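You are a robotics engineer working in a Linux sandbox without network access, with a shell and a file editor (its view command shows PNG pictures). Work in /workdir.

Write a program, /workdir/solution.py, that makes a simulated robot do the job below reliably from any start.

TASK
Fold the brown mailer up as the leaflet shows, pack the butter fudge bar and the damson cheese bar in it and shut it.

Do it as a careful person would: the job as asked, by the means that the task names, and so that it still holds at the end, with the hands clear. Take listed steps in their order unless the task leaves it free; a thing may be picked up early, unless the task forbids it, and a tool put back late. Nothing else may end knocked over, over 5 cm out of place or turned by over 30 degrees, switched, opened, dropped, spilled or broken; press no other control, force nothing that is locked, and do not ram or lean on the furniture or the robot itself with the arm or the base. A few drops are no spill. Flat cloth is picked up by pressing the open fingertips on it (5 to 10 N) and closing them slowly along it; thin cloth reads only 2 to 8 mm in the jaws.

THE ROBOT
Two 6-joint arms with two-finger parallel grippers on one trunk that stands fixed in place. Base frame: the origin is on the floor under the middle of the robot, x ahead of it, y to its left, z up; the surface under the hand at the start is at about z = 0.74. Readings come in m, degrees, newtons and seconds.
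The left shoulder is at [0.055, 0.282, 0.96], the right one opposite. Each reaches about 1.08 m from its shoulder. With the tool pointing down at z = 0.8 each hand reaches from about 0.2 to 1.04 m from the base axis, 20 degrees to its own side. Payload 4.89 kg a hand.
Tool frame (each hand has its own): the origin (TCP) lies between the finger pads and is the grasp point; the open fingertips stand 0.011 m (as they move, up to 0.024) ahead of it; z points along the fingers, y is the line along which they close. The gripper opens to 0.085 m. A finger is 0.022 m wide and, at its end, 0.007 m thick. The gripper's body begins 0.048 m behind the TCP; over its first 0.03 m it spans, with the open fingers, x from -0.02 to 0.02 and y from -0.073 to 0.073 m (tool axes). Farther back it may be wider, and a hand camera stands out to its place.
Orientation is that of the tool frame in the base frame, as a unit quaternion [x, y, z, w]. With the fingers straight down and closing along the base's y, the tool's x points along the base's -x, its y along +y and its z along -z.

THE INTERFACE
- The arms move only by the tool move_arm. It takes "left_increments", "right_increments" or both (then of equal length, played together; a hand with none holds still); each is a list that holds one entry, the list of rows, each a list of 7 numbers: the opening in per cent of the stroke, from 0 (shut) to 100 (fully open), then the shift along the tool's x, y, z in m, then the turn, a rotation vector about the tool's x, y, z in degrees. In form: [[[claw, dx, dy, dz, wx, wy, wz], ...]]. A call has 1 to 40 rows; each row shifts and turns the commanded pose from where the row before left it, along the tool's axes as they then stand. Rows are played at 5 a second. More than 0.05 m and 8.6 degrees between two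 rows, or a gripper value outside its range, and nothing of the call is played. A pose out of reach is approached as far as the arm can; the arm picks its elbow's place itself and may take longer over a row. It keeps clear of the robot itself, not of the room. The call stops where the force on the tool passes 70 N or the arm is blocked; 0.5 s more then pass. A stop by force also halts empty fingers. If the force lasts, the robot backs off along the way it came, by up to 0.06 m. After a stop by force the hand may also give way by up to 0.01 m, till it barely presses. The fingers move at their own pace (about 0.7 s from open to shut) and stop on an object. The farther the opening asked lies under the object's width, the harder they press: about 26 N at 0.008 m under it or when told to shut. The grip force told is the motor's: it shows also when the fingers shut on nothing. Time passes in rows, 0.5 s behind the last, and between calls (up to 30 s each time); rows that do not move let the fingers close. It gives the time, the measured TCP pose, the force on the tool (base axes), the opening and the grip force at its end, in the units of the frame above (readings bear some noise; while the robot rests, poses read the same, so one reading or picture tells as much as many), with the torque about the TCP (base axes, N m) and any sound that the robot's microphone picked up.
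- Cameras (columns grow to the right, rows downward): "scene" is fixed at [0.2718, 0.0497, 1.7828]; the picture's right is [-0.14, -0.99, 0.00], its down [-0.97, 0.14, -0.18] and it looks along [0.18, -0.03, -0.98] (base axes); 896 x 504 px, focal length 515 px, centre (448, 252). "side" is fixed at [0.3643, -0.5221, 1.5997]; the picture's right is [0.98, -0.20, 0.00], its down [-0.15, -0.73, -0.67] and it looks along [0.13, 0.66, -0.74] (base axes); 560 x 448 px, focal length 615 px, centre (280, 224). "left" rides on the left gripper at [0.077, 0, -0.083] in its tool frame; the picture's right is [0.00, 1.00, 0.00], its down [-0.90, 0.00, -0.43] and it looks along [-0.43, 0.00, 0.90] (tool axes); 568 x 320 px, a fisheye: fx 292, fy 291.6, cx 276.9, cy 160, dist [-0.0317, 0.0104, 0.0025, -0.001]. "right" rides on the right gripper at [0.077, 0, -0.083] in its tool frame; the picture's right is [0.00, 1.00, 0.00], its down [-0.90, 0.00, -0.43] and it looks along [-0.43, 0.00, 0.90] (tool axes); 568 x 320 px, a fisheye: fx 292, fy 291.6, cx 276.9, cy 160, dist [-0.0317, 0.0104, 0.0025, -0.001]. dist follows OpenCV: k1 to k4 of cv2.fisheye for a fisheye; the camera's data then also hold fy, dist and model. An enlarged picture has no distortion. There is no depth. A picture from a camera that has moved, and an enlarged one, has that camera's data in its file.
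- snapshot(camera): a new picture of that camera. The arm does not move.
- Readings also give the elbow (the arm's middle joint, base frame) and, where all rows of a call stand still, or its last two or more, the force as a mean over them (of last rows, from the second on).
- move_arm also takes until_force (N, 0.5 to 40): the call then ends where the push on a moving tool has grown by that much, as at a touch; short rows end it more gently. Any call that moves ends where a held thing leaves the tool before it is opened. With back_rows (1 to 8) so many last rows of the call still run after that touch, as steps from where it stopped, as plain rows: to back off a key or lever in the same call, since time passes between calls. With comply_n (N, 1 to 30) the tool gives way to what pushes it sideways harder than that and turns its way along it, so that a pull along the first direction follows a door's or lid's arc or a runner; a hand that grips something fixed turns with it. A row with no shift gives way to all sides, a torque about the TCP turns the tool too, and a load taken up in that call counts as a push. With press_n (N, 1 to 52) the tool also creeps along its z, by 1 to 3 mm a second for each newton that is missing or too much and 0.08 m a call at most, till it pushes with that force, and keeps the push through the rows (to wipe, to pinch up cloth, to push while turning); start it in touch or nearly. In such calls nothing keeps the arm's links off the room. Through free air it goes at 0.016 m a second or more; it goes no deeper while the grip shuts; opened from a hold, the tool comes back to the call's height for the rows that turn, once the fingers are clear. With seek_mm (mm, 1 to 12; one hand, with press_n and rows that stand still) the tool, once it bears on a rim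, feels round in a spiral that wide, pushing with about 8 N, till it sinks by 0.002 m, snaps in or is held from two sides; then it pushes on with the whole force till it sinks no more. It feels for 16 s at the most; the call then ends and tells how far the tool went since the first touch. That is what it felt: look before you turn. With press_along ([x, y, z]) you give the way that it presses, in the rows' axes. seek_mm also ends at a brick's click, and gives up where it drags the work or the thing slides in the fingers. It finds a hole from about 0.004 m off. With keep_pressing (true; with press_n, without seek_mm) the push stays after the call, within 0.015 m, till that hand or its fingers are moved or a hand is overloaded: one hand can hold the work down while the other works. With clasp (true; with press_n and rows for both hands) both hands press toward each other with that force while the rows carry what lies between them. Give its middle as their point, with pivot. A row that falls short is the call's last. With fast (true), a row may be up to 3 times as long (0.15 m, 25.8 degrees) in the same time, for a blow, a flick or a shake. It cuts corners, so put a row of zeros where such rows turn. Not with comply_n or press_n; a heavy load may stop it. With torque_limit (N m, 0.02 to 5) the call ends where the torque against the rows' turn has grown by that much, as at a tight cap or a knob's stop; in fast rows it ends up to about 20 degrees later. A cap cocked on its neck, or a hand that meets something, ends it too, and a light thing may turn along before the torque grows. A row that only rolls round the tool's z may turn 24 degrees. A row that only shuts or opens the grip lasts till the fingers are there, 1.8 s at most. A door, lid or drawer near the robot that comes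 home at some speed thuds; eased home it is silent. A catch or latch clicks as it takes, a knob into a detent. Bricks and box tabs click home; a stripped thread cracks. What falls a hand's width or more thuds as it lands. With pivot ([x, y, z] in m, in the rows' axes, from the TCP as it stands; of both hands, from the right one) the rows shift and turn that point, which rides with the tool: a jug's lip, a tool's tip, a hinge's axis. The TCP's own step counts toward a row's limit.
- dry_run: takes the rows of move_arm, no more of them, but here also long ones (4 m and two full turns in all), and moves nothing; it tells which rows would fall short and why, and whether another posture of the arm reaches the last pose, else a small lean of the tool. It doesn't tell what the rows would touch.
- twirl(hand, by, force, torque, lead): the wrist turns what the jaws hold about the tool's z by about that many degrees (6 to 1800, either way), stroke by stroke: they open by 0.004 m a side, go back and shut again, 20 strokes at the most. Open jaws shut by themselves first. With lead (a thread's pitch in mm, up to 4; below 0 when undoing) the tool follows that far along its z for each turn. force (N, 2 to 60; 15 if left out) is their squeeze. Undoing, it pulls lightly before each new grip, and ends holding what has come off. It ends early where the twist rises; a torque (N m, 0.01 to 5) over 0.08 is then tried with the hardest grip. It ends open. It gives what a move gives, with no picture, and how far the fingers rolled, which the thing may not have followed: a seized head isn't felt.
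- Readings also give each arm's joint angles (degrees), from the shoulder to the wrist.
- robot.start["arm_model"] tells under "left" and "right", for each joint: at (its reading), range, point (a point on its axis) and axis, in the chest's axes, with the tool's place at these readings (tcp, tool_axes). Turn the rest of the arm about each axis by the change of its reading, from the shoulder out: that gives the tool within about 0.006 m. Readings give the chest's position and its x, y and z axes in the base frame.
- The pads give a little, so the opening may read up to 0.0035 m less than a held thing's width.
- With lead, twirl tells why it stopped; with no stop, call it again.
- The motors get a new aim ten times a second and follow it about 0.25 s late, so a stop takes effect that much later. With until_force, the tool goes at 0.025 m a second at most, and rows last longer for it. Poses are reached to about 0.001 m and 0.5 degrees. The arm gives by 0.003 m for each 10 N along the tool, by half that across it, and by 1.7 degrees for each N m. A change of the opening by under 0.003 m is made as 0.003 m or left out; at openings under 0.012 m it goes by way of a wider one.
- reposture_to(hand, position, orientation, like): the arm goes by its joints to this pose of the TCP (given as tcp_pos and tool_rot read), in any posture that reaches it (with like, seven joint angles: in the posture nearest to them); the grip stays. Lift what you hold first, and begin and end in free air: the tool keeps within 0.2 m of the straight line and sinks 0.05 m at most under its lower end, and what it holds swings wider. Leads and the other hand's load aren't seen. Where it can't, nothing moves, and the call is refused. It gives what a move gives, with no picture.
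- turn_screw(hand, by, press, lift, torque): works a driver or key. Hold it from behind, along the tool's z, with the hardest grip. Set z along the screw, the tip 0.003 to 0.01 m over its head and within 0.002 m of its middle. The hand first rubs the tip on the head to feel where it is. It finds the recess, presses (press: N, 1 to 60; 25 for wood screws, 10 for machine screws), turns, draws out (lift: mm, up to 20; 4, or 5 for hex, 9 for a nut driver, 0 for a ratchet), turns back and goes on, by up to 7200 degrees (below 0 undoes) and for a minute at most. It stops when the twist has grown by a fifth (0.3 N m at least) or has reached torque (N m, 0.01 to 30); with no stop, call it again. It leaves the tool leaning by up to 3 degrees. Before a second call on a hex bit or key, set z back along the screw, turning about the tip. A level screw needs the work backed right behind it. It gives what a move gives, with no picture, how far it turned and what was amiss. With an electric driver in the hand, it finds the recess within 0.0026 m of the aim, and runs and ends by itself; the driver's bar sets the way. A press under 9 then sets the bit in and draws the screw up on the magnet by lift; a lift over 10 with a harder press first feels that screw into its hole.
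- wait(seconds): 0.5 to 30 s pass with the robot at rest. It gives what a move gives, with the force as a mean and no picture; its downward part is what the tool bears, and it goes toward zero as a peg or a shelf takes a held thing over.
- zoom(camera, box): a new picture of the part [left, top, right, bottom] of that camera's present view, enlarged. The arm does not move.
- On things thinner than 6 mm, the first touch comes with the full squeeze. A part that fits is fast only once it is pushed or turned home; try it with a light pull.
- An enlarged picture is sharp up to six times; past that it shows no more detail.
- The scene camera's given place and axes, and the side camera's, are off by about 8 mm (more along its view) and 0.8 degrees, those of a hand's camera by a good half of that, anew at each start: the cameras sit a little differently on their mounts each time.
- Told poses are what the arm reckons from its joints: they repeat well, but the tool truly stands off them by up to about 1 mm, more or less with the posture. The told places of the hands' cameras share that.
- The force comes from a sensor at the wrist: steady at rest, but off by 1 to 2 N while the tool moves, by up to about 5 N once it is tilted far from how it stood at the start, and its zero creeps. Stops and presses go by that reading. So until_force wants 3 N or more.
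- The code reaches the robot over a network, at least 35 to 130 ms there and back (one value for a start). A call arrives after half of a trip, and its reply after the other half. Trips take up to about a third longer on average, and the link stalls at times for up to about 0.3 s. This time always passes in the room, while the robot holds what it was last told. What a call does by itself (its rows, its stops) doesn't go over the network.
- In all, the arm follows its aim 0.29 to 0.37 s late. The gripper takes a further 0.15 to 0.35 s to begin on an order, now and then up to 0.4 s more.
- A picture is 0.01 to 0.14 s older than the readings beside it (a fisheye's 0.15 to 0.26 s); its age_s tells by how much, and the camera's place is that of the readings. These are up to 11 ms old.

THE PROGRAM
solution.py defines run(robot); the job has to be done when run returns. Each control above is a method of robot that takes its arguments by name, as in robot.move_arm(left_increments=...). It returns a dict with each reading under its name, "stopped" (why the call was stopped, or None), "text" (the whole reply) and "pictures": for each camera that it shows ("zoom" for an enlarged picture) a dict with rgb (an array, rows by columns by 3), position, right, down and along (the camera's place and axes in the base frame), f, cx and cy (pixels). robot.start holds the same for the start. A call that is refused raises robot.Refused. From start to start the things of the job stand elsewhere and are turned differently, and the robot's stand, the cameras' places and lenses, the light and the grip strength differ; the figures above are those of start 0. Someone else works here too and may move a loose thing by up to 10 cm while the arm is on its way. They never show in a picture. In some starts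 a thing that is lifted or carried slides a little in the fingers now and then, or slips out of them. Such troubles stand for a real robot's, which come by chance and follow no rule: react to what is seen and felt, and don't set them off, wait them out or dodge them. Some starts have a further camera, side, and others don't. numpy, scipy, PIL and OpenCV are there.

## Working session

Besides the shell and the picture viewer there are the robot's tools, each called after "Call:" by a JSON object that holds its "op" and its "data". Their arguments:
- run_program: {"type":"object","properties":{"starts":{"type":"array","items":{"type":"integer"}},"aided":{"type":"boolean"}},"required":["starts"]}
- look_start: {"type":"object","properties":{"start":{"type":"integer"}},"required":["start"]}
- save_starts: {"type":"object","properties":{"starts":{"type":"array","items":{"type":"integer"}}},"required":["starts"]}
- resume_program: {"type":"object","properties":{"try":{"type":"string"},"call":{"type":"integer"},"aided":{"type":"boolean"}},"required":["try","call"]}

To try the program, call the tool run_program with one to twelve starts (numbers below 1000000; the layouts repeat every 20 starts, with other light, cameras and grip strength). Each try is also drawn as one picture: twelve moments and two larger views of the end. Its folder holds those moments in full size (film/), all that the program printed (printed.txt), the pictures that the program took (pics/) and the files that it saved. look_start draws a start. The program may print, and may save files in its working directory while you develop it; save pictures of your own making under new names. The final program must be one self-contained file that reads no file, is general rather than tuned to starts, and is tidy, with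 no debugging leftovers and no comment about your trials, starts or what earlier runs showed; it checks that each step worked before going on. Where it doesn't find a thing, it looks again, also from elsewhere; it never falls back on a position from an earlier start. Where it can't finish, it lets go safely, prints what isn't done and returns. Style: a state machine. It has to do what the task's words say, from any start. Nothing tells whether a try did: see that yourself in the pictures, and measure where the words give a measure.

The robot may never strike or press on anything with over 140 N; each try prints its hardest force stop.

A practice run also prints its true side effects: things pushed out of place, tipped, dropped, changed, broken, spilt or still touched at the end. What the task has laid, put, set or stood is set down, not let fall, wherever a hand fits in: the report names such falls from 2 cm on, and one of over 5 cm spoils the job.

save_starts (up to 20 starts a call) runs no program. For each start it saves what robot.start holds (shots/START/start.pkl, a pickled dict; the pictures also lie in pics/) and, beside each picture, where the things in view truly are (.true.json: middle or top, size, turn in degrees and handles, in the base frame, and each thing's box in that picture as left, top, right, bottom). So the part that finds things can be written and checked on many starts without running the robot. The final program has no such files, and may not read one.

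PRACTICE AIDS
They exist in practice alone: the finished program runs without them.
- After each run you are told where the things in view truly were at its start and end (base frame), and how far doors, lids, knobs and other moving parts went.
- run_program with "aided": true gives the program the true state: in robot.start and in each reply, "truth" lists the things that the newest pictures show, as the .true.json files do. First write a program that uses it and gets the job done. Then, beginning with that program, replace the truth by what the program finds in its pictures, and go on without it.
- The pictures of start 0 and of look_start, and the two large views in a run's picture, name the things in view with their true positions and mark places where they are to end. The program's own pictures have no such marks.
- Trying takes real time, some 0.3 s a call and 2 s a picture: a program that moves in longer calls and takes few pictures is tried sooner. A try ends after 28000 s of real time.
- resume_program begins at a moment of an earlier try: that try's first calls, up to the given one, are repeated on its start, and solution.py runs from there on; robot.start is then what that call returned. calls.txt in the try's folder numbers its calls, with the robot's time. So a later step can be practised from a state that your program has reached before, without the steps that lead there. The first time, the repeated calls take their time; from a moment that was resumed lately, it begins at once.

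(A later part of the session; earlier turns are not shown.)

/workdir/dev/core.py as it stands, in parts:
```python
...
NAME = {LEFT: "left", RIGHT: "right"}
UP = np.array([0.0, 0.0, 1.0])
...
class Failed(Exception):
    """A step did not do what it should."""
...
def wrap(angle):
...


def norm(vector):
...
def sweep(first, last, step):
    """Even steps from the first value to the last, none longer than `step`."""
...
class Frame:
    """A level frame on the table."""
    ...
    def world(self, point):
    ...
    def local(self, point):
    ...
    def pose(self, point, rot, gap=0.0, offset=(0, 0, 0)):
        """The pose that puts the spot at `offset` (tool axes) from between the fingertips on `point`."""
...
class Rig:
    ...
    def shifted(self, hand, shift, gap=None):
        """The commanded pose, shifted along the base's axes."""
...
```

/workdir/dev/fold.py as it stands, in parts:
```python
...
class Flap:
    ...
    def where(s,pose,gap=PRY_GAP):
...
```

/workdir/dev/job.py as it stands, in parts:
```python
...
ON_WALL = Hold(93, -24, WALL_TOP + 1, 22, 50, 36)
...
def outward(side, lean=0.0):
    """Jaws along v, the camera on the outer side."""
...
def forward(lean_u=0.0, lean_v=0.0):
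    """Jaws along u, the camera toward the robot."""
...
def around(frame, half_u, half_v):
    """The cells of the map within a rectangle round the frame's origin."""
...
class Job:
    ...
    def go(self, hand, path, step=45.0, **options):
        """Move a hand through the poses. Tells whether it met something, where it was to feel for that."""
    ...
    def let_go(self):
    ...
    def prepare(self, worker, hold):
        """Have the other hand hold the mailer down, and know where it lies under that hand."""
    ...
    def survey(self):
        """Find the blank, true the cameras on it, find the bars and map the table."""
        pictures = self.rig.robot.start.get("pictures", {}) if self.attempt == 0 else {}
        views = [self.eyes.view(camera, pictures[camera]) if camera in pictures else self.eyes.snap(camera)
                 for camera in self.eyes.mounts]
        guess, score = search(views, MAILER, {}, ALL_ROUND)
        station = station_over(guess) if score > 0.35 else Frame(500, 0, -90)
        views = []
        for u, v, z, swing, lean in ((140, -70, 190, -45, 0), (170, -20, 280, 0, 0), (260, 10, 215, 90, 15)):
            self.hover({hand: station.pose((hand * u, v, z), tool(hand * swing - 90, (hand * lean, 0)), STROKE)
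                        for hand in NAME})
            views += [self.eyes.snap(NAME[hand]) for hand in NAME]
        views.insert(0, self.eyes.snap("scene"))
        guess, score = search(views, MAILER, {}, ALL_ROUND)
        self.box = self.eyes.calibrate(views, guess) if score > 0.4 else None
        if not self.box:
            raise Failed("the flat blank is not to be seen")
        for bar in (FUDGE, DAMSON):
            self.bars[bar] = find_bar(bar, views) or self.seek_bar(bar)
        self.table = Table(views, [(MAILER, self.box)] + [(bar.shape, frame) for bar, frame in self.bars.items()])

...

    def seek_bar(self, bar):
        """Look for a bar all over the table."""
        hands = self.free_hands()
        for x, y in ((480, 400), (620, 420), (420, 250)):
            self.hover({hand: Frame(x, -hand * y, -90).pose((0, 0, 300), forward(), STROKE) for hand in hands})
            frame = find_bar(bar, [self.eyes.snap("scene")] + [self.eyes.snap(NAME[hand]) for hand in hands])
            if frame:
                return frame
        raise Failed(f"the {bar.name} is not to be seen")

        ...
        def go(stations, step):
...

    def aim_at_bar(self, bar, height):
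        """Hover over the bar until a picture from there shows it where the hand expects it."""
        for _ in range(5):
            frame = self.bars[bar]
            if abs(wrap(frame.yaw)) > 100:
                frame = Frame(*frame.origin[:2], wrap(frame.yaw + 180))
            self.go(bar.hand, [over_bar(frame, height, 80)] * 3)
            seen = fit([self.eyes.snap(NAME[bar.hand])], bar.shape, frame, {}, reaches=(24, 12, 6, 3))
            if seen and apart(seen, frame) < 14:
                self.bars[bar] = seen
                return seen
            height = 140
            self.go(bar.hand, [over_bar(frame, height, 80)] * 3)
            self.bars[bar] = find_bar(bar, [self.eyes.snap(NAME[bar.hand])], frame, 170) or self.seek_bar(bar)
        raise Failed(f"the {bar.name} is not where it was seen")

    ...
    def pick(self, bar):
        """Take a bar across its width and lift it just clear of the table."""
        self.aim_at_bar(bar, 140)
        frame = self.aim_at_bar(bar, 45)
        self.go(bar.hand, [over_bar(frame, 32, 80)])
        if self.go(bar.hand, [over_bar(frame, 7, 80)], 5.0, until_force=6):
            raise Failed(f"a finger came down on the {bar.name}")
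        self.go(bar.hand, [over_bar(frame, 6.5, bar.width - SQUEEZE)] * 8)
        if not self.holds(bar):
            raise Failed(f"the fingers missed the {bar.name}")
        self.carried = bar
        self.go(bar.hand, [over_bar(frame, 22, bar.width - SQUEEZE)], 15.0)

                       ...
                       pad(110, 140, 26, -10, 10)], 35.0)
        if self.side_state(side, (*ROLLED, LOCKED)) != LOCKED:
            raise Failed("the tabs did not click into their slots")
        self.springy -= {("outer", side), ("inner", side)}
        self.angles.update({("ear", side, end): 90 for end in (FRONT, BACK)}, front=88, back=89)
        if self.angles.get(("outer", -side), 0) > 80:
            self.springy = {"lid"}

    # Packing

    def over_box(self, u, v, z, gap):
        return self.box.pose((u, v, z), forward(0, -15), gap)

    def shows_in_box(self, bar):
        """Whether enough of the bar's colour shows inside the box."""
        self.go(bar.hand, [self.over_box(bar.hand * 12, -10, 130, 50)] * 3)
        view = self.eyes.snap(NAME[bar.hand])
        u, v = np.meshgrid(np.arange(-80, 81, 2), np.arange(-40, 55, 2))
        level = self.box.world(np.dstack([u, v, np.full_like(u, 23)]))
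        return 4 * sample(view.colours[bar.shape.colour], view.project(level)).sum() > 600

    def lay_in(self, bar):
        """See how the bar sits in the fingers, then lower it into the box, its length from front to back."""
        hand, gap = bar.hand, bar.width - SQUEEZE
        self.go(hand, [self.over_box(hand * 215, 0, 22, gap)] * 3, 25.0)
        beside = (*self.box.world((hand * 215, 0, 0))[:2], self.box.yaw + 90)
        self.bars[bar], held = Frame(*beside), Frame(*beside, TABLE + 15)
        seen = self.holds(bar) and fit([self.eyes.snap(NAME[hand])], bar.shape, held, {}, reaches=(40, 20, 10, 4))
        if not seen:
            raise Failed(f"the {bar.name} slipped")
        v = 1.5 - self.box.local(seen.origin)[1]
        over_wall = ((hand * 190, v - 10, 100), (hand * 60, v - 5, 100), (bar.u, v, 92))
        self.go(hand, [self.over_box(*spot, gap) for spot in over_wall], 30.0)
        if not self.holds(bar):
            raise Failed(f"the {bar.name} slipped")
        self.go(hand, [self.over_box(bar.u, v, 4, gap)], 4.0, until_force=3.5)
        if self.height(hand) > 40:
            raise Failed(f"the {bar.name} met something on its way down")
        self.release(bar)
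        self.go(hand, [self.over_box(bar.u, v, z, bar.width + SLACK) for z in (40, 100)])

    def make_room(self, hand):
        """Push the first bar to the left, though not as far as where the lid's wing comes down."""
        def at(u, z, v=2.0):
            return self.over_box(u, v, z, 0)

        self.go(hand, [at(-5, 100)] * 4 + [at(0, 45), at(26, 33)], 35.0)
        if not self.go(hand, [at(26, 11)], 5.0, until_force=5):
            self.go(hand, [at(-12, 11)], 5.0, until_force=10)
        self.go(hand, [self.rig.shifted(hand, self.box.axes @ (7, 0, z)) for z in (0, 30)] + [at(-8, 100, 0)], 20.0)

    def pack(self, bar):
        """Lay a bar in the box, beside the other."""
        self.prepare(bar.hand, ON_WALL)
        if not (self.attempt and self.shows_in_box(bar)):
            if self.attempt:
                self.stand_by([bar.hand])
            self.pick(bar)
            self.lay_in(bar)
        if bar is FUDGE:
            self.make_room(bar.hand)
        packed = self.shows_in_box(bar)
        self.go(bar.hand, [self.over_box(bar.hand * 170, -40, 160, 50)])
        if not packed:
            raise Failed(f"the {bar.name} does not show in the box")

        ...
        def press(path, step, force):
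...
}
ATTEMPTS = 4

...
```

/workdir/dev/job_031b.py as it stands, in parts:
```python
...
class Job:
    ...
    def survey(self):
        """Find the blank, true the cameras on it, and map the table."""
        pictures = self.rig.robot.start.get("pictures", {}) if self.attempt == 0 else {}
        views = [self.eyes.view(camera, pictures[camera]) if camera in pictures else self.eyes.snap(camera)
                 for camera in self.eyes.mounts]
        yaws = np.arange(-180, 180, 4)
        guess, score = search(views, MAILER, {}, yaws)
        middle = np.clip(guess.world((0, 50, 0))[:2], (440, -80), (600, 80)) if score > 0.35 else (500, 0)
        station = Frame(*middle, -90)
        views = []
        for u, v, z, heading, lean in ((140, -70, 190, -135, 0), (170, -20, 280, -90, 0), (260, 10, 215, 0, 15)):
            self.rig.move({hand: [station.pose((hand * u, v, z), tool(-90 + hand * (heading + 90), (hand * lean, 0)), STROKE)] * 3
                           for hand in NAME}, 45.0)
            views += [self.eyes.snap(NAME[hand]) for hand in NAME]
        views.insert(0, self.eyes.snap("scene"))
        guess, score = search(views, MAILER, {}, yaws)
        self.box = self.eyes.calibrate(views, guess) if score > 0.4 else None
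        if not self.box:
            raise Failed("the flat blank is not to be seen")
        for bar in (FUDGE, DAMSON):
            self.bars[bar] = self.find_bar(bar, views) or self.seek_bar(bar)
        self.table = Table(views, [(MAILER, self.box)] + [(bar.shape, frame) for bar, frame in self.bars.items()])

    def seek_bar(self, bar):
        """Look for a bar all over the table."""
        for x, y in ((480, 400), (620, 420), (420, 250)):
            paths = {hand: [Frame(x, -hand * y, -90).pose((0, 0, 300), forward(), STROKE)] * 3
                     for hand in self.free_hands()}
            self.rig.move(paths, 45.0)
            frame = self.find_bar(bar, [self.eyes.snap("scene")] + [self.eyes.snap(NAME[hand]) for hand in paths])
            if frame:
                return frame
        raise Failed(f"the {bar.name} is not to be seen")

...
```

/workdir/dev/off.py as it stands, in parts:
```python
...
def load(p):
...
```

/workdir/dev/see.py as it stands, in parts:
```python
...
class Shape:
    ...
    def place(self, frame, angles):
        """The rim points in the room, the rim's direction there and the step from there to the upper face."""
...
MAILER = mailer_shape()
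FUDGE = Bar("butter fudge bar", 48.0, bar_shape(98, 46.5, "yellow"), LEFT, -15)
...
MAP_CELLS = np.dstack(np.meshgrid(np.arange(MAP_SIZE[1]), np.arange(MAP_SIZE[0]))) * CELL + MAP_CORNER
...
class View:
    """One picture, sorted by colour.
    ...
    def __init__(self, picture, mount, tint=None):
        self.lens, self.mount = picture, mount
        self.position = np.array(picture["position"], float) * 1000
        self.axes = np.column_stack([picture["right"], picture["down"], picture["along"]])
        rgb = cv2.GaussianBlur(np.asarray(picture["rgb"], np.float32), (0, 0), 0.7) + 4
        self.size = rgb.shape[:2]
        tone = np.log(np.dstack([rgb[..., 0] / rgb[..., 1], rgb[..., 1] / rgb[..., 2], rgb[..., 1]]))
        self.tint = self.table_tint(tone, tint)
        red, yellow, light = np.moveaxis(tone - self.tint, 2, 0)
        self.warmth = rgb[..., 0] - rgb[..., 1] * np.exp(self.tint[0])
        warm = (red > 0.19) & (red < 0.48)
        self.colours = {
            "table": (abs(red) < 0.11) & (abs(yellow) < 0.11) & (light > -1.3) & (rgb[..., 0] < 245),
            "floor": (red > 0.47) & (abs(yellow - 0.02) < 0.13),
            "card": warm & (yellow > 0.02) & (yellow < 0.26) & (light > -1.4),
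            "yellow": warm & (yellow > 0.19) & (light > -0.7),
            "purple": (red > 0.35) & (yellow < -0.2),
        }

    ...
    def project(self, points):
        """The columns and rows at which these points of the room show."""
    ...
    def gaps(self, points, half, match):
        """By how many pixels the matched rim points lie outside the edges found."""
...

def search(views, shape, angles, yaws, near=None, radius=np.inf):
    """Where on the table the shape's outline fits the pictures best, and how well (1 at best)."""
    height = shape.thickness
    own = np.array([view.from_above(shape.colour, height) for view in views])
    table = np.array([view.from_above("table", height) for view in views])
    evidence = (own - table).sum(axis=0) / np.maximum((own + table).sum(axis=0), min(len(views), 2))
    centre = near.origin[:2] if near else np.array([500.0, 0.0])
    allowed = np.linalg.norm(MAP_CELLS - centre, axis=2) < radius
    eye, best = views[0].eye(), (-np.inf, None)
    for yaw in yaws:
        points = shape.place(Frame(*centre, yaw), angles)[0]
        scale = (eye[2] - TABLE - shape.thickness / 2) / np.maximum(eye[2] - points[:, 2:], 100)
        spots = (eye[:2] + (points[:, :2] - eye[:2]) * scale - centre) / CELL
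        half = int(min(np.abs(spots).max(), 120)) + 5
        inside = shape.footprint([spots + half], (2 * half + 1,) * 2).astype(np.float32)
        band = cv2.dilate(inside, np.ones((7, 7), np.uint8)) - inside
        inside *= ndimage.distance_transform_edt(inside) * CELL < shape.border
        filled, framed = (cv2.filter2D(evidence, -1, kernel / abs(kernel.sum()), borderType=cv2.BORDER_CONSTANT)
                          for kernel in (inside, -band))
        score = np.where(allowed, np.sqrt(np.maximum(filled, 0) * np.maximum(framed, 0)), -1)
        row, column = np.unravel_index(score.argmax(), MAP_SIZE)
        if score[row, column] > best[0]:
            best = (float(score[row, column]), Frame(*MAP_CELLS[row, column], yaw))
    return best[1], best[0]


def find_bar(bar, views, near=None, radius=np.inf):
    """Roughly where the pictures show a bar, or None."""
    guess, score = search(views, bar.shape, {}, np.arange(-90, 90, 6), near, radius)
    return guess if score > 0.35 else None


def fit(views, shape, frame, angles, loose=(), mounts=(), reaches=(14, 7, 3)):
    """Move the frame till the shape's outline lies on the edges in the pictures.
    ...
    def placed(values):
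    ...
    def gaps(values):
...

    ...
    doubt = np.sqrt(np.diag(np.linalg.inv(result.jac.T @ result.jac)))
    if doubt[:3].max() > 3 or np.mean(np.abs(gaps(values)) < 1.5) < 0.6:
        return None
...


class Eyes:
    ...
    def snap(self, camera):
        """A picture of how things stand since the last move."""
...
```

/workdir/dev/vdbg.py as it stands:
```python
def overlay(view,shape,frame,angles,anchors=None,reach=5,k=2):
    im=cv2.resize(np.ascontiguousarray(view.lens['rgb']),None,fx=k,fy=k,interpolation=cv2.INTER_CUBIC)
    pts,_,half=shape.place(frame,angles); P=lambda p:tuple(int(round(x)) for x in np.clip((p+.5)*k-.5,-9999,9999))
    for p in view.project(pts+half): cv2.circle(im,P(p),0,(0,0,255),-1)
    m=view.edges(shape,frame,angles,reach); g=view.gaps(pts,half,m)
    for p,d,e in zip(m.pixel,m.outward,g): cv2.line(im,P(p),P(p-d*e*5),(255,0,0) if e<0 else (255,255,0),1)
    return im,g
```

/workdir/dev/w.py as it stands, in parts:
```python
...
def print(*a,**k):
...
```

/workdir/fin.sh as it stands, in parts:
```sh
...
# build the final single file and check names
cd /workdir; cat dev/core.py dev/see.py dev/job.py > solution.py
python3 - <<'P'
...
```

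View /workdir/pics/m1.png

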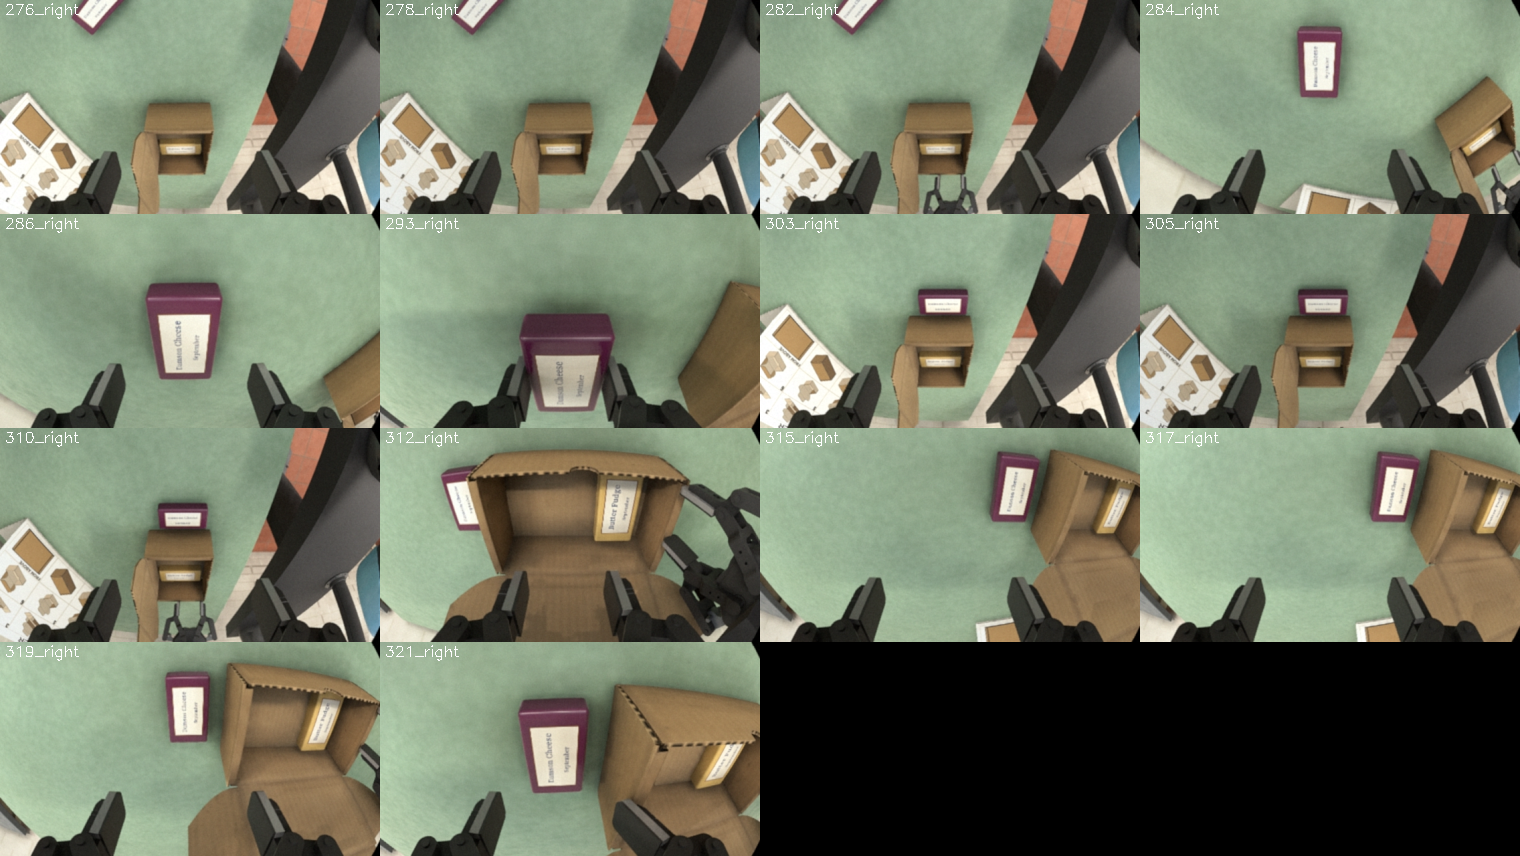

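View /workdir/pics/m2.png

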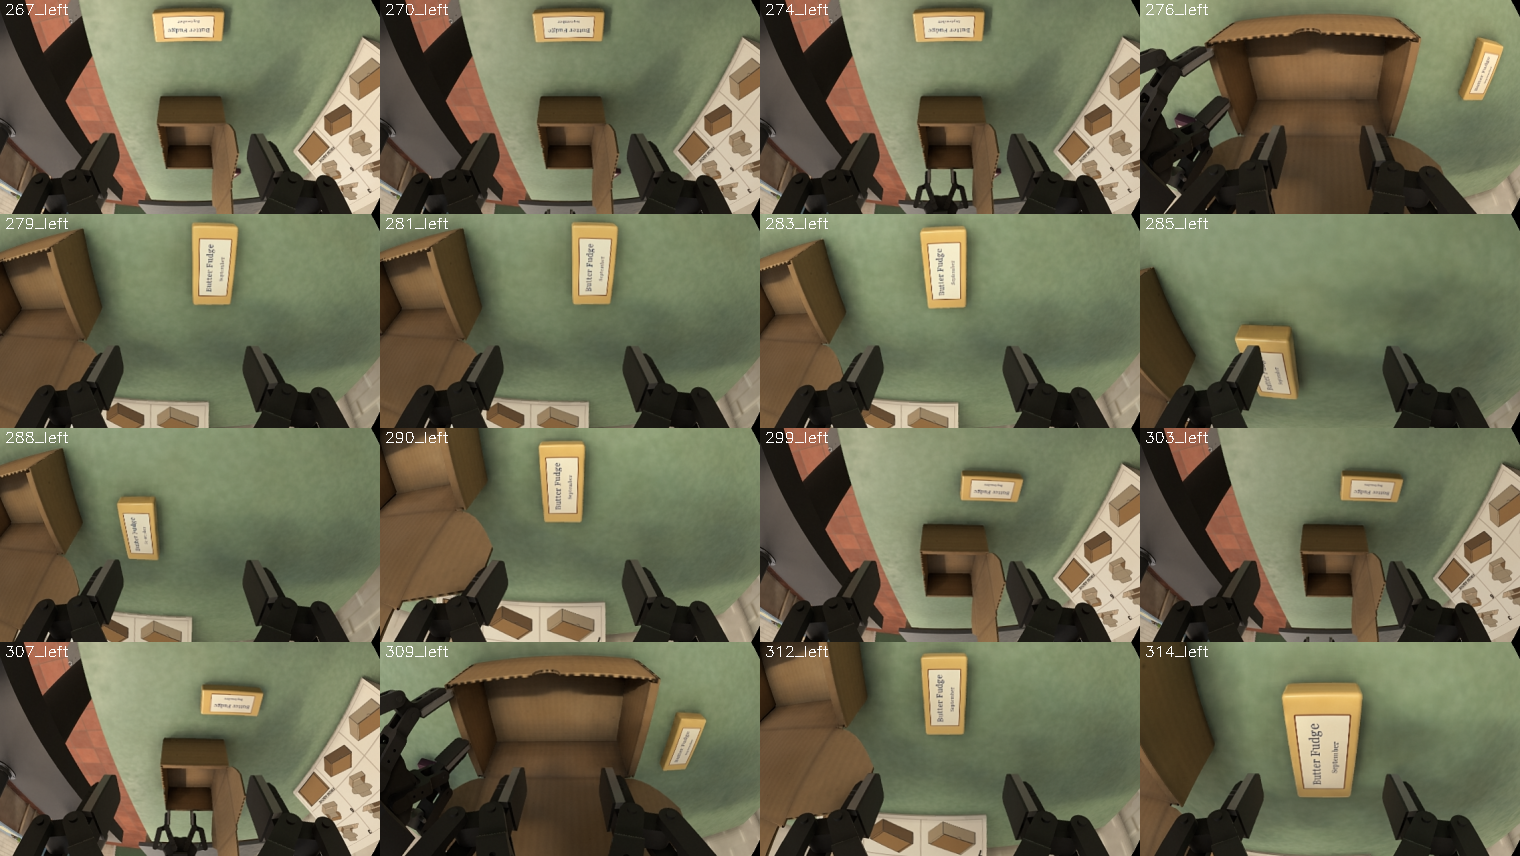

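View /workdir/pics/m3.png

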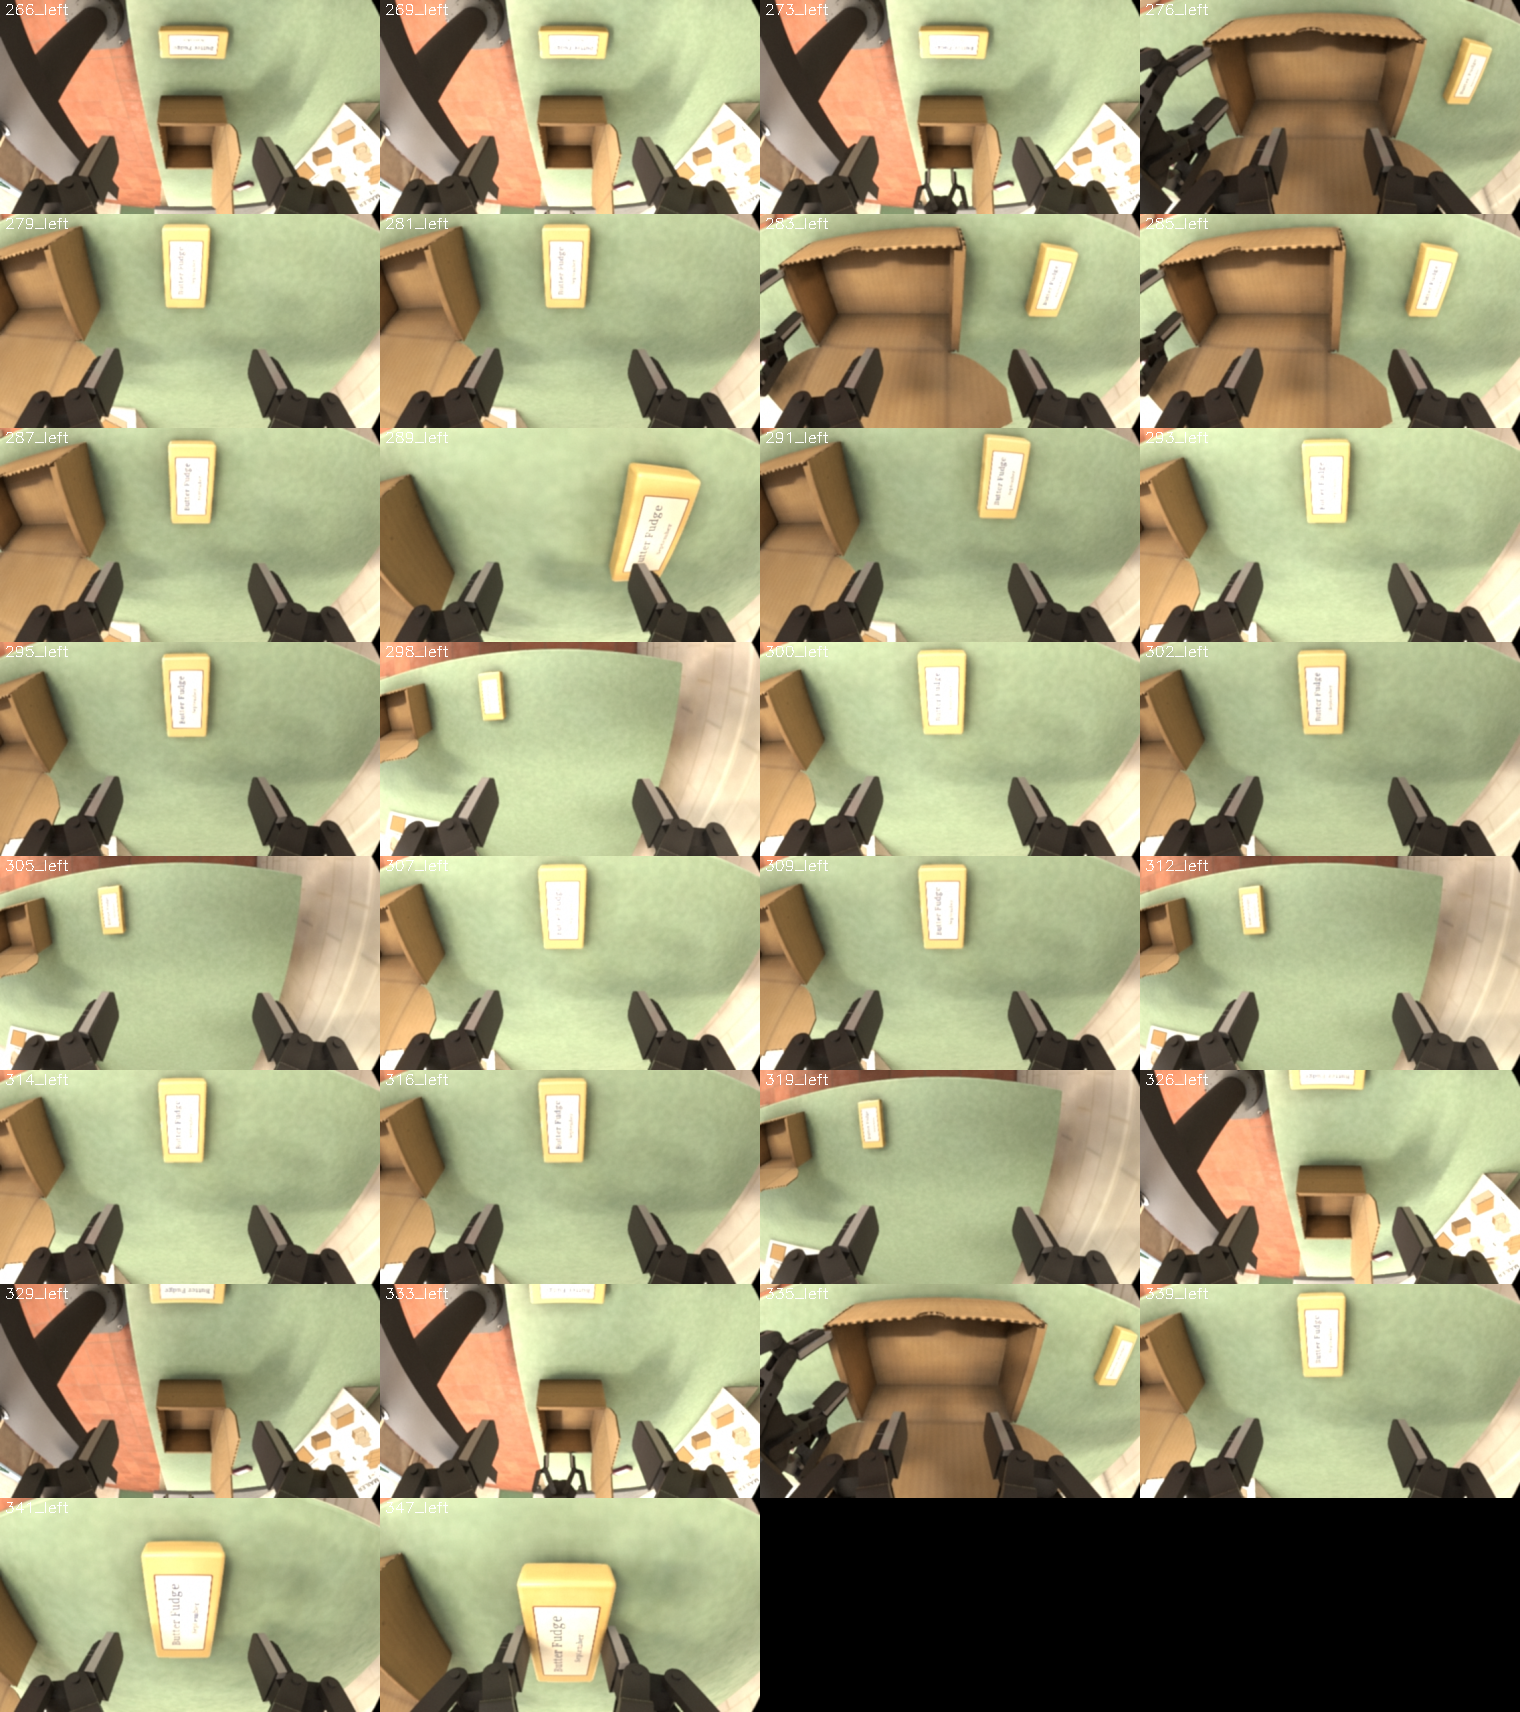

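```bash
cd /workdir; cat dev/off.py | head -40; cat > dev/t208.py <<'P'
import json,sys,cv2,numpy as np
exec(open('core.py').read()+open('see.py').read())
def pic(d,n):
    j=json.load(open(f'../runs/{d}/pics/{n}.json')); j['rgb']=cv2.imread(f'../runs/{d}/pics/{n}.png')[...,::-1]; return j
if __name__=='__main__':
    d='041_start208'; print(pic(d,'293_left').keys())
    import glob,os
    first=sorted(f for f in glob.glob(f'../runs/{d}/pics/*left.png'))[1]
    t=View(pic(d,os.path.basename(first)[:-4]),np.zeros(7)).tint; out=[]
    for n in ('281_left','293_left','300_left','339_left'):
        p=pic(d,n); v=View(p,np.zeros(7),t); m=np.zeros_like(p['rgb'])
        for c,col in (('table',(0,110,0)),('card',(150,80,30)),('floor',(200,0,0)),('yellow',(255,255,0))): m[v.colours[c]]=col
        out.append(np.vstack([p['rgb'],m])[:,100:420])
        print(n,v.tint.round(2),[p['rgb'][y,x].tolist() for y,x in ((25,278),(132,278),(80,278),(80,230),(80,330))])
    cv2.imwrite('../pics/m.png',np.hstack(out)[...,::-1])
P
cd dev; python3 t208.py
```

```text
import json,glob,os,sys,time
from PIL import Image
for f in ('core.py','see.py','vdbg.py','job.py'): exec(open('/workdir/dev/'+f).read())
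np.set_printoptions(precision=2,suppress=True,linewidth=200)
def load(p):
    d=json.load(open(p[:-4]+'.json')); d['rgb']=np.array(Image.open(p).convert('RGB')); return d
def cam(p): return os.path.basename(p)[:-4].split('_')[1]
def pics(run,lo,hi): return [p for p in sorted(glob.glob(f'/workdir/runs/{run}/pics/*.png')) if lo<=int(os.path.basename(p).split('_')[0])<=hi and cam(p)!='side']
def true0(s,name='brown mailer'):
    for f in glob.glob(f'/workdir/shots/{s%20}/pics/*.true.json'):
        for t in json.load(open(f))['things']:
            if t['name']==name: return Frame(t['centre'][0]*1000,t['centre'][1]*1000,t['yaw'])
def err(f,t): return None if f is None else np.array([*t.local(f.origin)[:2],wrap(f.yaw-t.yaw)])
def tile(ims,cols,name='/workdir/pics/o.png'):
    h=max(i.shape[0] for i in ims); w=max(i.shape[1] for i in ims); rows=-(-len(ims)//cols); o=np.zeros((rows*h,cols*w,3),np.uint8)
    for n,i in enumerate(ims): o[n//cols*h:n//cols*h+i.shape[0],n%cols*w:n%cols*w+i.shape[1]]=i
    Image.fromarray(o).save(name)
import pickle,zlib
def state(run,call):
    f=sorted(glob.glob(f'/workdir/runs/{run}/state_{call:04d}*'))[0]; d=pickle.loads(zlib.decompress(open(f,'rb').read()))
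    E=Eyes(None); E.tints=d['_tints']
    for k,v in d['_mounts'].items(): E.mounts[k][:len(v)]=v
    return d,E,Frame(*d['_box'])
def anchors(springy):
    firm=[None]
    for n,p in MAILER.panels.items():
        if n not in springy and p.parent in firm: firm.append(n)
    return firm
dict_keys(['position', 'right', 'down', 'along', 'f', 'cx', 'cy', 'fy', 'dist', 'model', 'age_s', 'rgb'])
281_left [-0.07  0.26  5.27] [[255, 251, 167], [254, 237, 146], [255, 255, 255], [159, 170, 129], [170, 182, 135]]
293_left [-0.07  0.26  5.38] [[255, 255, 197], [255, 255, 167], [255, 255, 255], [191, 204, 155], [181, 191, 143]]
300_left [-0.07  0.26  5.36] [[255, 255, 169], [255, 255, 162], [255, 255, 255], [182, 192, 146], [187, 200, 151]]
339_left [-0.07  0.26  5.3 ] [[255, 254, 162], [255, 248, 156], [255, 255, 255], [170, 179, 135], [176, 188, 142]]
```

View /workdir/pics/m.png

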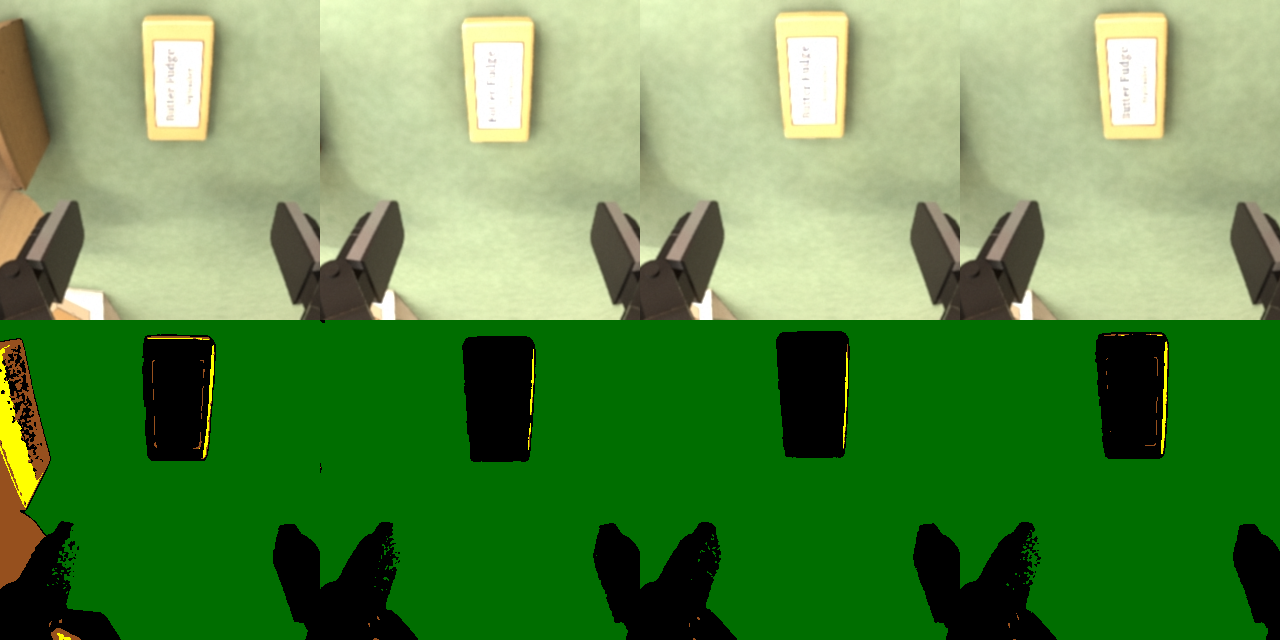

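```bash
cd /workdir; cp dev/job.py dev/job_v2.py; cp dev/see.py dev/see_v2.py; python3 - <<'P'
def sub(s,a,b):
    assert s.count(a)==1,(s.count(a),a); return s.replace(a,b)
s=open('dev/see.py').read()
s=sub(s,'''        self.warmth = rgb[..., 0] - rgb[..., 1] * np.exp(self.tint[0])
''','''        # In bright light the red and the green of a yellow thing are clipped.
        glaring = (rgb[..., 0] > 254) & (rgb[..., 1] > 225) & (rgb[..., 2] < 225)
        self.warmth = np.where(glaring, 70, rgb[..., 0] - rgb[..., 1] * np.exp(self.tint[0]))
''')
s=sub(s,'''"yellow": warm & (yellow > 0.19) & (light > -0.7),''','''"yellow": warm & (yellow > 0.19) & (light > -0.7) | glaring,''')
s=sub(s,'''def search(views, shape, angles, yaws, near=None, radius=np.inf):
    """Where on the table the shape's outline fits the pictures best, and how well (1 at best)."""''',
'''def search(views, shape, angles, yaws, near=None, radius=np.inf, free=True):
    """Where on the `free` cells of the table the shape's outline fits the pictures best, and how well (1 at best)."""''')
s=sub(s,"allowed = np.linalg.norm(MAP_CELLS - centre, axis=2) < radius","allowed = (np.linalg.norm(MAP_CELLS - centre, axis=2) < radius) & free")
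s=sub(s,'''def find_bar(bar, views, near=None, radius=np.inf):
    """Roughly where the pictures show a bar, or None."""
    guess, score = search(views, bar.shape, {}, np.arange(-90, 90, 6), near, radius)
    return guess if score > 0.35 else None


''','')
open('dev/see.py','w').write(s)

s=open('dev/job.py').read()
s=sub(s,"self.bars[bar] = find_bar(bar, views) or self.seek_bar(bar)","self.bars[bar] = self.find_bar(bar, views) or self.seek_bar(bar)")
s=sub(s,'''    def seek_bar(self, bar):
''','''    def find_bar(self, bar, views, near=None, radius=np.inf):
        """Roughly where the pictures show a bar outside the mailer, or None."""
        free = ~around(self.box, 105, 70)
        guess, score = search(views, bar.shape, {}, np.arange(-90, 90, 6), near, radius, free)
        return guess if score > 0.35 else None

    def seek_bar(self, bar):
''')
s=sub(s,'frame = find_bar(bar, [self.eyes.snap("scene")]','frame = self.find_bar(bar, [self.eyes.snap("scene")]')
s=sub(s,'''    def aim_at_bar(self, bar, height):
        """Hover over the bar until a picture from there shows it where the hand expects it."""
        for _ in range(5):
            frame = self.bars[bar]
            if abs(wrap(frame.yaw)) > 100:
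                frame = Frame(*frame.origin[:2], wrap(frame.yaw + 180))
''','''    def over_box(self, u, v, z, gap):
        return self.box.pose((u, v, z), forward(0, -15), gap)

    def crowding(self, hand, frame):
        """How far the box has to give way for this hand to come down on a bar that lies at this frame."""
        points = MAILER.place(self.box, self.angles)[0]
        for distance in range(0, 200, 10):
            along, across, _ = frame.local(points - self.box.axes[:, 0] * hand * distance).T
            if not np.any((along > -140) & (along < 42) & (np.abs(across) < 82)):
                return distance
        raise Failed("the box is in the hand's way")

    def draw_box(self, hand, distance):
        """Pinch the side wall that this hand holds down, draw the box that way and hold it down again."""
        def at(z, gap, way=0.0):
            return self.over_box(hand * (89.5 + way), 2, z, gap)

        self.let_go()
        self.go(hand, [at(140, 44), at(90, 44)])
        if self.go(hand, [at(48, 44)], 5.0, until_force=6):
            raise Failed("the fingers missed the side wall")
        self.go(hand, [at(48, 8)] * 6 + [at(48, 8, distance)], 12.0)
        self.go(hand, [at(48, 44, distance)] * 5 + [at(140, 44, distance)])
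        self.box = Frame(*self.box.world((hand * distance, 0, 0))[:2], self.box.yaw)
        self.prepare(-hand, ON_WALL)

    def aim_at_bar(self, bar, height):
        """Hover over the bar until a picture from there shows it where the hand expects it."""
        for _ in range(5):
            frame = self.bars[bar]
            if abs(wrap(frame.yaw)) > 100:
                frame = Frame(*frame.origin[:2], wrap(frame.yaw + 180))
            if self.holder and self.crowding(bar.hand, frame):
                self.draw_box(-bar.hand, self.crowding(bar.hand, frame) + 15)
                height = 140
''')
s=sub(s,"self.bars[bar] = find_bar(bar, [self.eyes.snap(NAME[bar.hand])], frame, 170) or self.seek_bar(bar)","self.bars[bar] = self.find_bar(bar, [self.eyes.snap(NAME[bar.hand])], frame, 170) or self.seek_bar(bar)")
s=sub(s,'''            raise Failed(f"a finger came down on the {bar.name}")''','''            raise Failed(f"the hand met something on its way down to the {bar.name}")''')
s=sub(s,'''        self.aim_at_bar(bar, 140)

    # Folding the front''','''        if norm(self.aim_at_bar(bar, 140).origin - goal.origin) > 20:
            raise Failed(f"the {bar.name} is not where it was to be put")

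    # Folding the front''')
s=sub(s,'''    # Packing

    def over_box(self, u, v, z, gap):
        return self.box.pose((u, v, z), forward(0, -15), gap)

''','''    # Packing

''')
s=sub(s,'''    def make_room(self, hand):
''','''    def draw_in(self, hand):
        """Press on a bar that has fallen in by the side wall, and draw it from where the lid's wing comes down."""
        def at(u, z):
            return self.box.pose((hand * u, -16, z), outward(hand, -8))

        self.go(hand, [at(66, 130)] * 2 + [at(66, 85)])
        if self.go(hand, [at(66, 12)], 5.0, until_force=4):
            way = self.box.axes @ (-hand * 32, 6, 0)
            self.rig.press(hand, [self.rig.shifted(hand, way * share) for share in sweep(0, 1, 0.07)], -UP, 6)
        self.go(hand, [self.rig.shifted(hand, UP * 20), at(40, 130)], 25.0)

    def make_room(self, hand):
''')
s=sub(s,'''        if not (self.attempt and self.shows_in_box(bar)):
            if self.attempt:
''','''        if self.attempt and self.shows_in_box(bar):
            self.draw_in(bar.hand)
        else:
            if self.attempt:
''')
s=sub(s,"ATTEMPTS = 4","ATTEMPTS = 5")
open('dev/job.py','w').write(s)
P
cat > dev/t209.py <<'P'
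import sys,glob,os,json,cv2,numpy as np
def load(see):
    ns={}; exec(open('core.py').read()+open(see).read(),ns); return ns
O,N=load('see_v2.py'),load('see.py')
def pic(f):
    j=json.load(open(f[:-4]+'.json')); j['rgb']=cv2.imread(f)[...,::-1]; return j
def one(d):
    fs=sorted(glob.glob(d+'/pics/*left.png')); t=N['View'](pic(fs[1]),np.zeros(7)).tint; out=[]
    for f in fs:
        p=json.load(open(f[:-4]+'.json')); z=p['position'][2]*1000-740
        if not (abs(p['along'][2]+0.76)<0.03 and (abs(z-213)<6 or abs(z-118)<6)): continue
        p=pic(f); vo,vn=O['View'](p,np.zeros(7),t),N['View'](p,np.zeros(7),t); near=N['Frame'](*(np.array(p['position'])*1000)[:2],0)
        r=[]
        g,sn=N['search']([vn],N['FUDGE'].shape,{},np.arange(-90,90,6),near,200); go,so=O['search']([vo],O['FUDGE'].shape,{},np.arange(-90,90,6),near,200)
        a=O['fit']([vo],O['FUDGE'].shape,g,{},reaches=(24,12,6,3)); b=N['fit']([vn],N['FUDGE'].shape,g,{},reaches=(24,12,6,3))
        out.append(f"{os.path.basename(f)[:3]}:{so:.2f}>{sn:.2f}/"+(f"{np.linalg.norm(a.origin-b.origin):.1f}" if a and b else f"{'ok' if a else 'X'}>{'ok' if b else 'X'}"))
    return d[-12:]+' '+' '.join(out)
from multiprocessing import Pool
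with Pool(6) as P:
    for l in P.map(one,sorted(glob.glob('../runs/041_*')+glob.glob('../runs/038_*'))): print(l[:330])
P
cd dev; python3 t209.py; ls ../runs/035_start13/*.pk | tr '\n' ' ' | sed 's#../runs/035_start13/##g'; python3 -c "
import pickle,zlib,glob
d=pickle.loads(zlib.decompress(open(glob.glob('../runs/035_start13/*pack_fudge*')[0],'rb').read())); print(d.keys(), d['_table'].keys(), d['_holder'], d['angles'].keys())"
```

```text
038_start200 296:0.76>0.76/0.0 298:0.75>0.75/0.0 300:0.73>0.73/0.0 302:0.68>0.68/0.0 319:0.24>0.24/X>X
038_start202 014:0.52>0.52/0.0 016:0.43>0.43/0.0 028:0.53>0.53/0.0 288:0.56>0.56/0.0 290:0.40>0.40/0.0 292:0.62>0.62/0.0 294:0.55>0.55/0.0 312:0.28>0.28/X>X
038_start205 014:0.56>0.60/0.0 016:0.53>0.66/0.0 018:0.45>0.65/0.1 021:0.59>0.62/0.6 033:0.62>0.67/0.1 287:0.69>0.70/0.0 289:0.67>0.67/0.1 306:0.25>0.25/X>X
038_start206 270:0.77>0.81/ok>X 272:0.75>0.76/0.0 290:0.24>0.24/X>X
038_start207 014:0.62>0.62/0.0 016:0.55>0.55/0.0 028:0.61>0.61/0.0 268:0.66>0.66/0.0 271:0.58>0.58/0.0 288:0.24>0.24/X>X
038_start209 258:0.78>0.78/0.0 260:0.74>0.75/0.0 278:0.21>0.21/X>X
038_start212 281:0.54>0.60/0.0 283:0.73>0.76/0.0 300:0.25>0.25/X>X
038_start213 014:0.72>0.72/0.0 016:0.55>0.58/0.0 028:0.72>0.72/0.0 289:0.72>0.75/0.0 291:0.64>0.64/0.0 308:0.31>0.31/X>X
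038_start214 266:0.75>0.75/X>X 268:0.72>0.74/0.0 285:0.26>0.26/X>X
038_start216 264:0.77>0.77/0.0 266:0.79>0.79/0.0 268:0.80>0.80/0.0 270:0.69>0.69/0.0 287:0.24>0.24/X>X
038_start217 246:0.75>0.76/0.0 248:0.70>0.70/0.0 266:0.27>0.27/X>X
038_start218 249:0.78>0.79/X>X 251:0.75>0.74/0.0 268:0.22>0.22/X>X
041_start201 237:0.72>0.72/0.0 239:0.75>0.76/0.0 256:0.35>0.35/X>X
041_start203 250:0.73>0.73/0.0 253:0.63>0.63/0.0 276:0.11>0.11/X>X 279:0.67>0.67/0.0 281:0.64>0.64/0.0 283:0.68>0.68/0.0 285:0.50>0.50/0.0 288:0.65>0.65/X>X 290:0.66>0.66/0.0 309:0.21>0.21/X>X 312:0.68>0.68/0.0 314:0.47>0.47/0.0 331:0.25>0.25/X>X
041_start204 234:0.68>0.68/0.0 236:0.58>0.58/0.0 254:0.22>0.22/X>X
041_start208 247:0.35>0.74/0.9 249:0.36>0.74/X>ok 276:0.04>0.04/X>X 279:0.35>0.77/X>ok 281:0.35>0.75/0.8 283:0.58>0.80/0.2 285:0.56>0.79/0.2 287:0.38>0.77/0.8 289:0.65>0.76/0.1 291:0.58>0.81/0.8 293:0.00>0.71/X>ok 295:0.21>0.75/0.2 300:0.00>0.71/X>ok 302:0.13>0.71/0.2 307:0.00>0.71/X>ok 309:0.00>0.75/0.6 314:0.00>0.73/X>ok 316:0
041_start210 250:0.53>0.54/0.0 252:0.00>0.00/X>X
041_start211 014:0.61>0.66/0.3 016:0.60>0.65/0.1 028:0.67>0.67/0.0 254:0.71>0.71/0.0 256:0.67>0.67/0.0 274:0.29>0.29/X>X
041_start215 267:0.74>0.74/0.0 269:0.73>0.73/0.0 272:0.74>0.74/0.0 274:0.74>0.74/X>X 291:0.22>0.22/X>X
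041_start219 249:0.65>0.66/0.0 251:0.65>0.67/0.0 269:0.27>0.27/X>X
041_start220 254:0.67>0.67/0.0 256:0.51>0.51/0.0 274:0.31>0.31/X>X
041_start222 014:0.74>0.74/X>X 016:0.76>0.76/X>X 029:0.77>0.77/0.0 263:0.77>0.77/X>X 266:0.74>0.74/0.0 283:0.26>0.26/X>X
041_start226 238:0.78>0.78/0.0 240:0.78>0.78/0.0 242:0.77>0.77/0.0 245:0.73>0.73/0.0 262:0.25>0.25/X>X
041_start233 014:0.68>0.69/0.0 016:0.64>0.64/0.0 028:0.67>0.67/0.0 250:0.69>0.69/0.0 252:0.66>0.66/0.0 269:0.25>0.25/X>X
state_0000_survey.pk state_0010_lay_out.pk state_0057_raise_front.pk state_0078_raise_back.pk state_0109_set_back.pk state_0125_set_front.pk state_0134_right_ears.pk state_0143_left_ears.pk state_0162_raise_left.pk state_0162_square.pk state_0183_lock_left.pk state_0192_raise_right.pk state_0213_lock_right.pk state_0221_lock_right.pk state_0243_pack_fudge.pk state_0274_pack_damson.pk state_0302_fold_tuck.pk state_0308_right_wing.pk state_0315_left_wing.pk state_0333_shut.pk dict_keys(['carried', 'angles', 'springy', 'attempt', '_box', '_bars', '_holder', '_mounts', '_tints', '_table', '_aim', '_calls', '_name']) dict_keys(['line', 'room', 'inland']) (-1, (35, -12, 3, 20, 0, 36)) dict_keys(['front', 'back', 'tuck', ('ear', -1, 1), ('ear', 1, 1), ('ear', -1, -1), ('ear', 1, -1), ('outer', -1), ('top', -1), ('inner', -1), ('outer', 1), ('top', 1), ('inner', 1)])
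```

```bash
cd /workdir/dev; cat > t210.py <<'P'
import glob,json,cv2,numpy as np
src=open('core.py').read()+open('see.py').read()
src=src.replace("    if doubt[:3].max() > 3","    global LAST; LAST=(doubt[:3].round(1),np.mean(np.abs(gaps(values)) < 1.5).round(2),matches,placed(values)[0])\n    if doubt[:3].max() > 3")
exec(src)
def pic(f):
    j=json.load(open(f[:-4]+'.json')); j['rgb']=cv2.imread(f)[...,::-1]; return j
out=[]
for d,n in (('041_start222','014'),('041_start222','016'),('038_start206','270'),('038_start214','266'),('041_start215','274'),('038_start218','249')):
    fs=sorted(glob.glob(f'../runs/{d}/pics/*left.png')); t=View(pic(fs[1]),np.zeros(7)).tint
    p=pic(f'../runs/{d}/pics/{n}_left.png'); v=View(p,np.zeros(7),t); near=Frame(*(np.array(p['position'])*1000)[:2],0)
    g,s=search([v],FUDGE.shape,{},np.arange(-90,90,6),near,200); r=fit([v],FUDGE.shape,g,{},reaches=(24,12,6,3))
    print(d,n,bool(r),LAST[:2],len(LAST[2][0].index))
    im=p['rgb'].copy(); m=im//3; m[v.colours['yellow']]=(255,255,0); m[v.colours['table']]=(0,110,0)
    for x,y in LAST[2][0].pixel: cv2.circle(im,(int(x),int(y)),1,(255,0,0),-1)
    for x,y in v.project(FUDGE.shape.place(LAST[3],{})[0]+UP*10): cv2.circle(m,(int(x),int(y)),1,(0,0,255),-1)
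    out.append(np.vstack([im[:290],m[:290]])[:,165:395])
cv2.imwrite('../pics/m.png',np.hstack(out)[...,::-1])
P
python3 t210.py
```

```text
041_start222 014 False (array([0.7, 0.6, 0.8]), np.float64(0.55)) 58
041_start222 016 False (array([0.5, 0.4, 0.6]), np.float64(0.56)) 32
038_start206 270 False (array([0.4, 0.5, 0.7]), np.float64(0.58)) 48
038_start214 266 False (array([0.5, 0.6, 0.8]), np.float64(0.53)) 60
041_start215 274 False (array([0.3, 0.3, 0.5]), np.float64(0.52)) 56
038_start218 249 False (array([0.6, 0.5, 0.7]), np.float64(0.46)) 72
```

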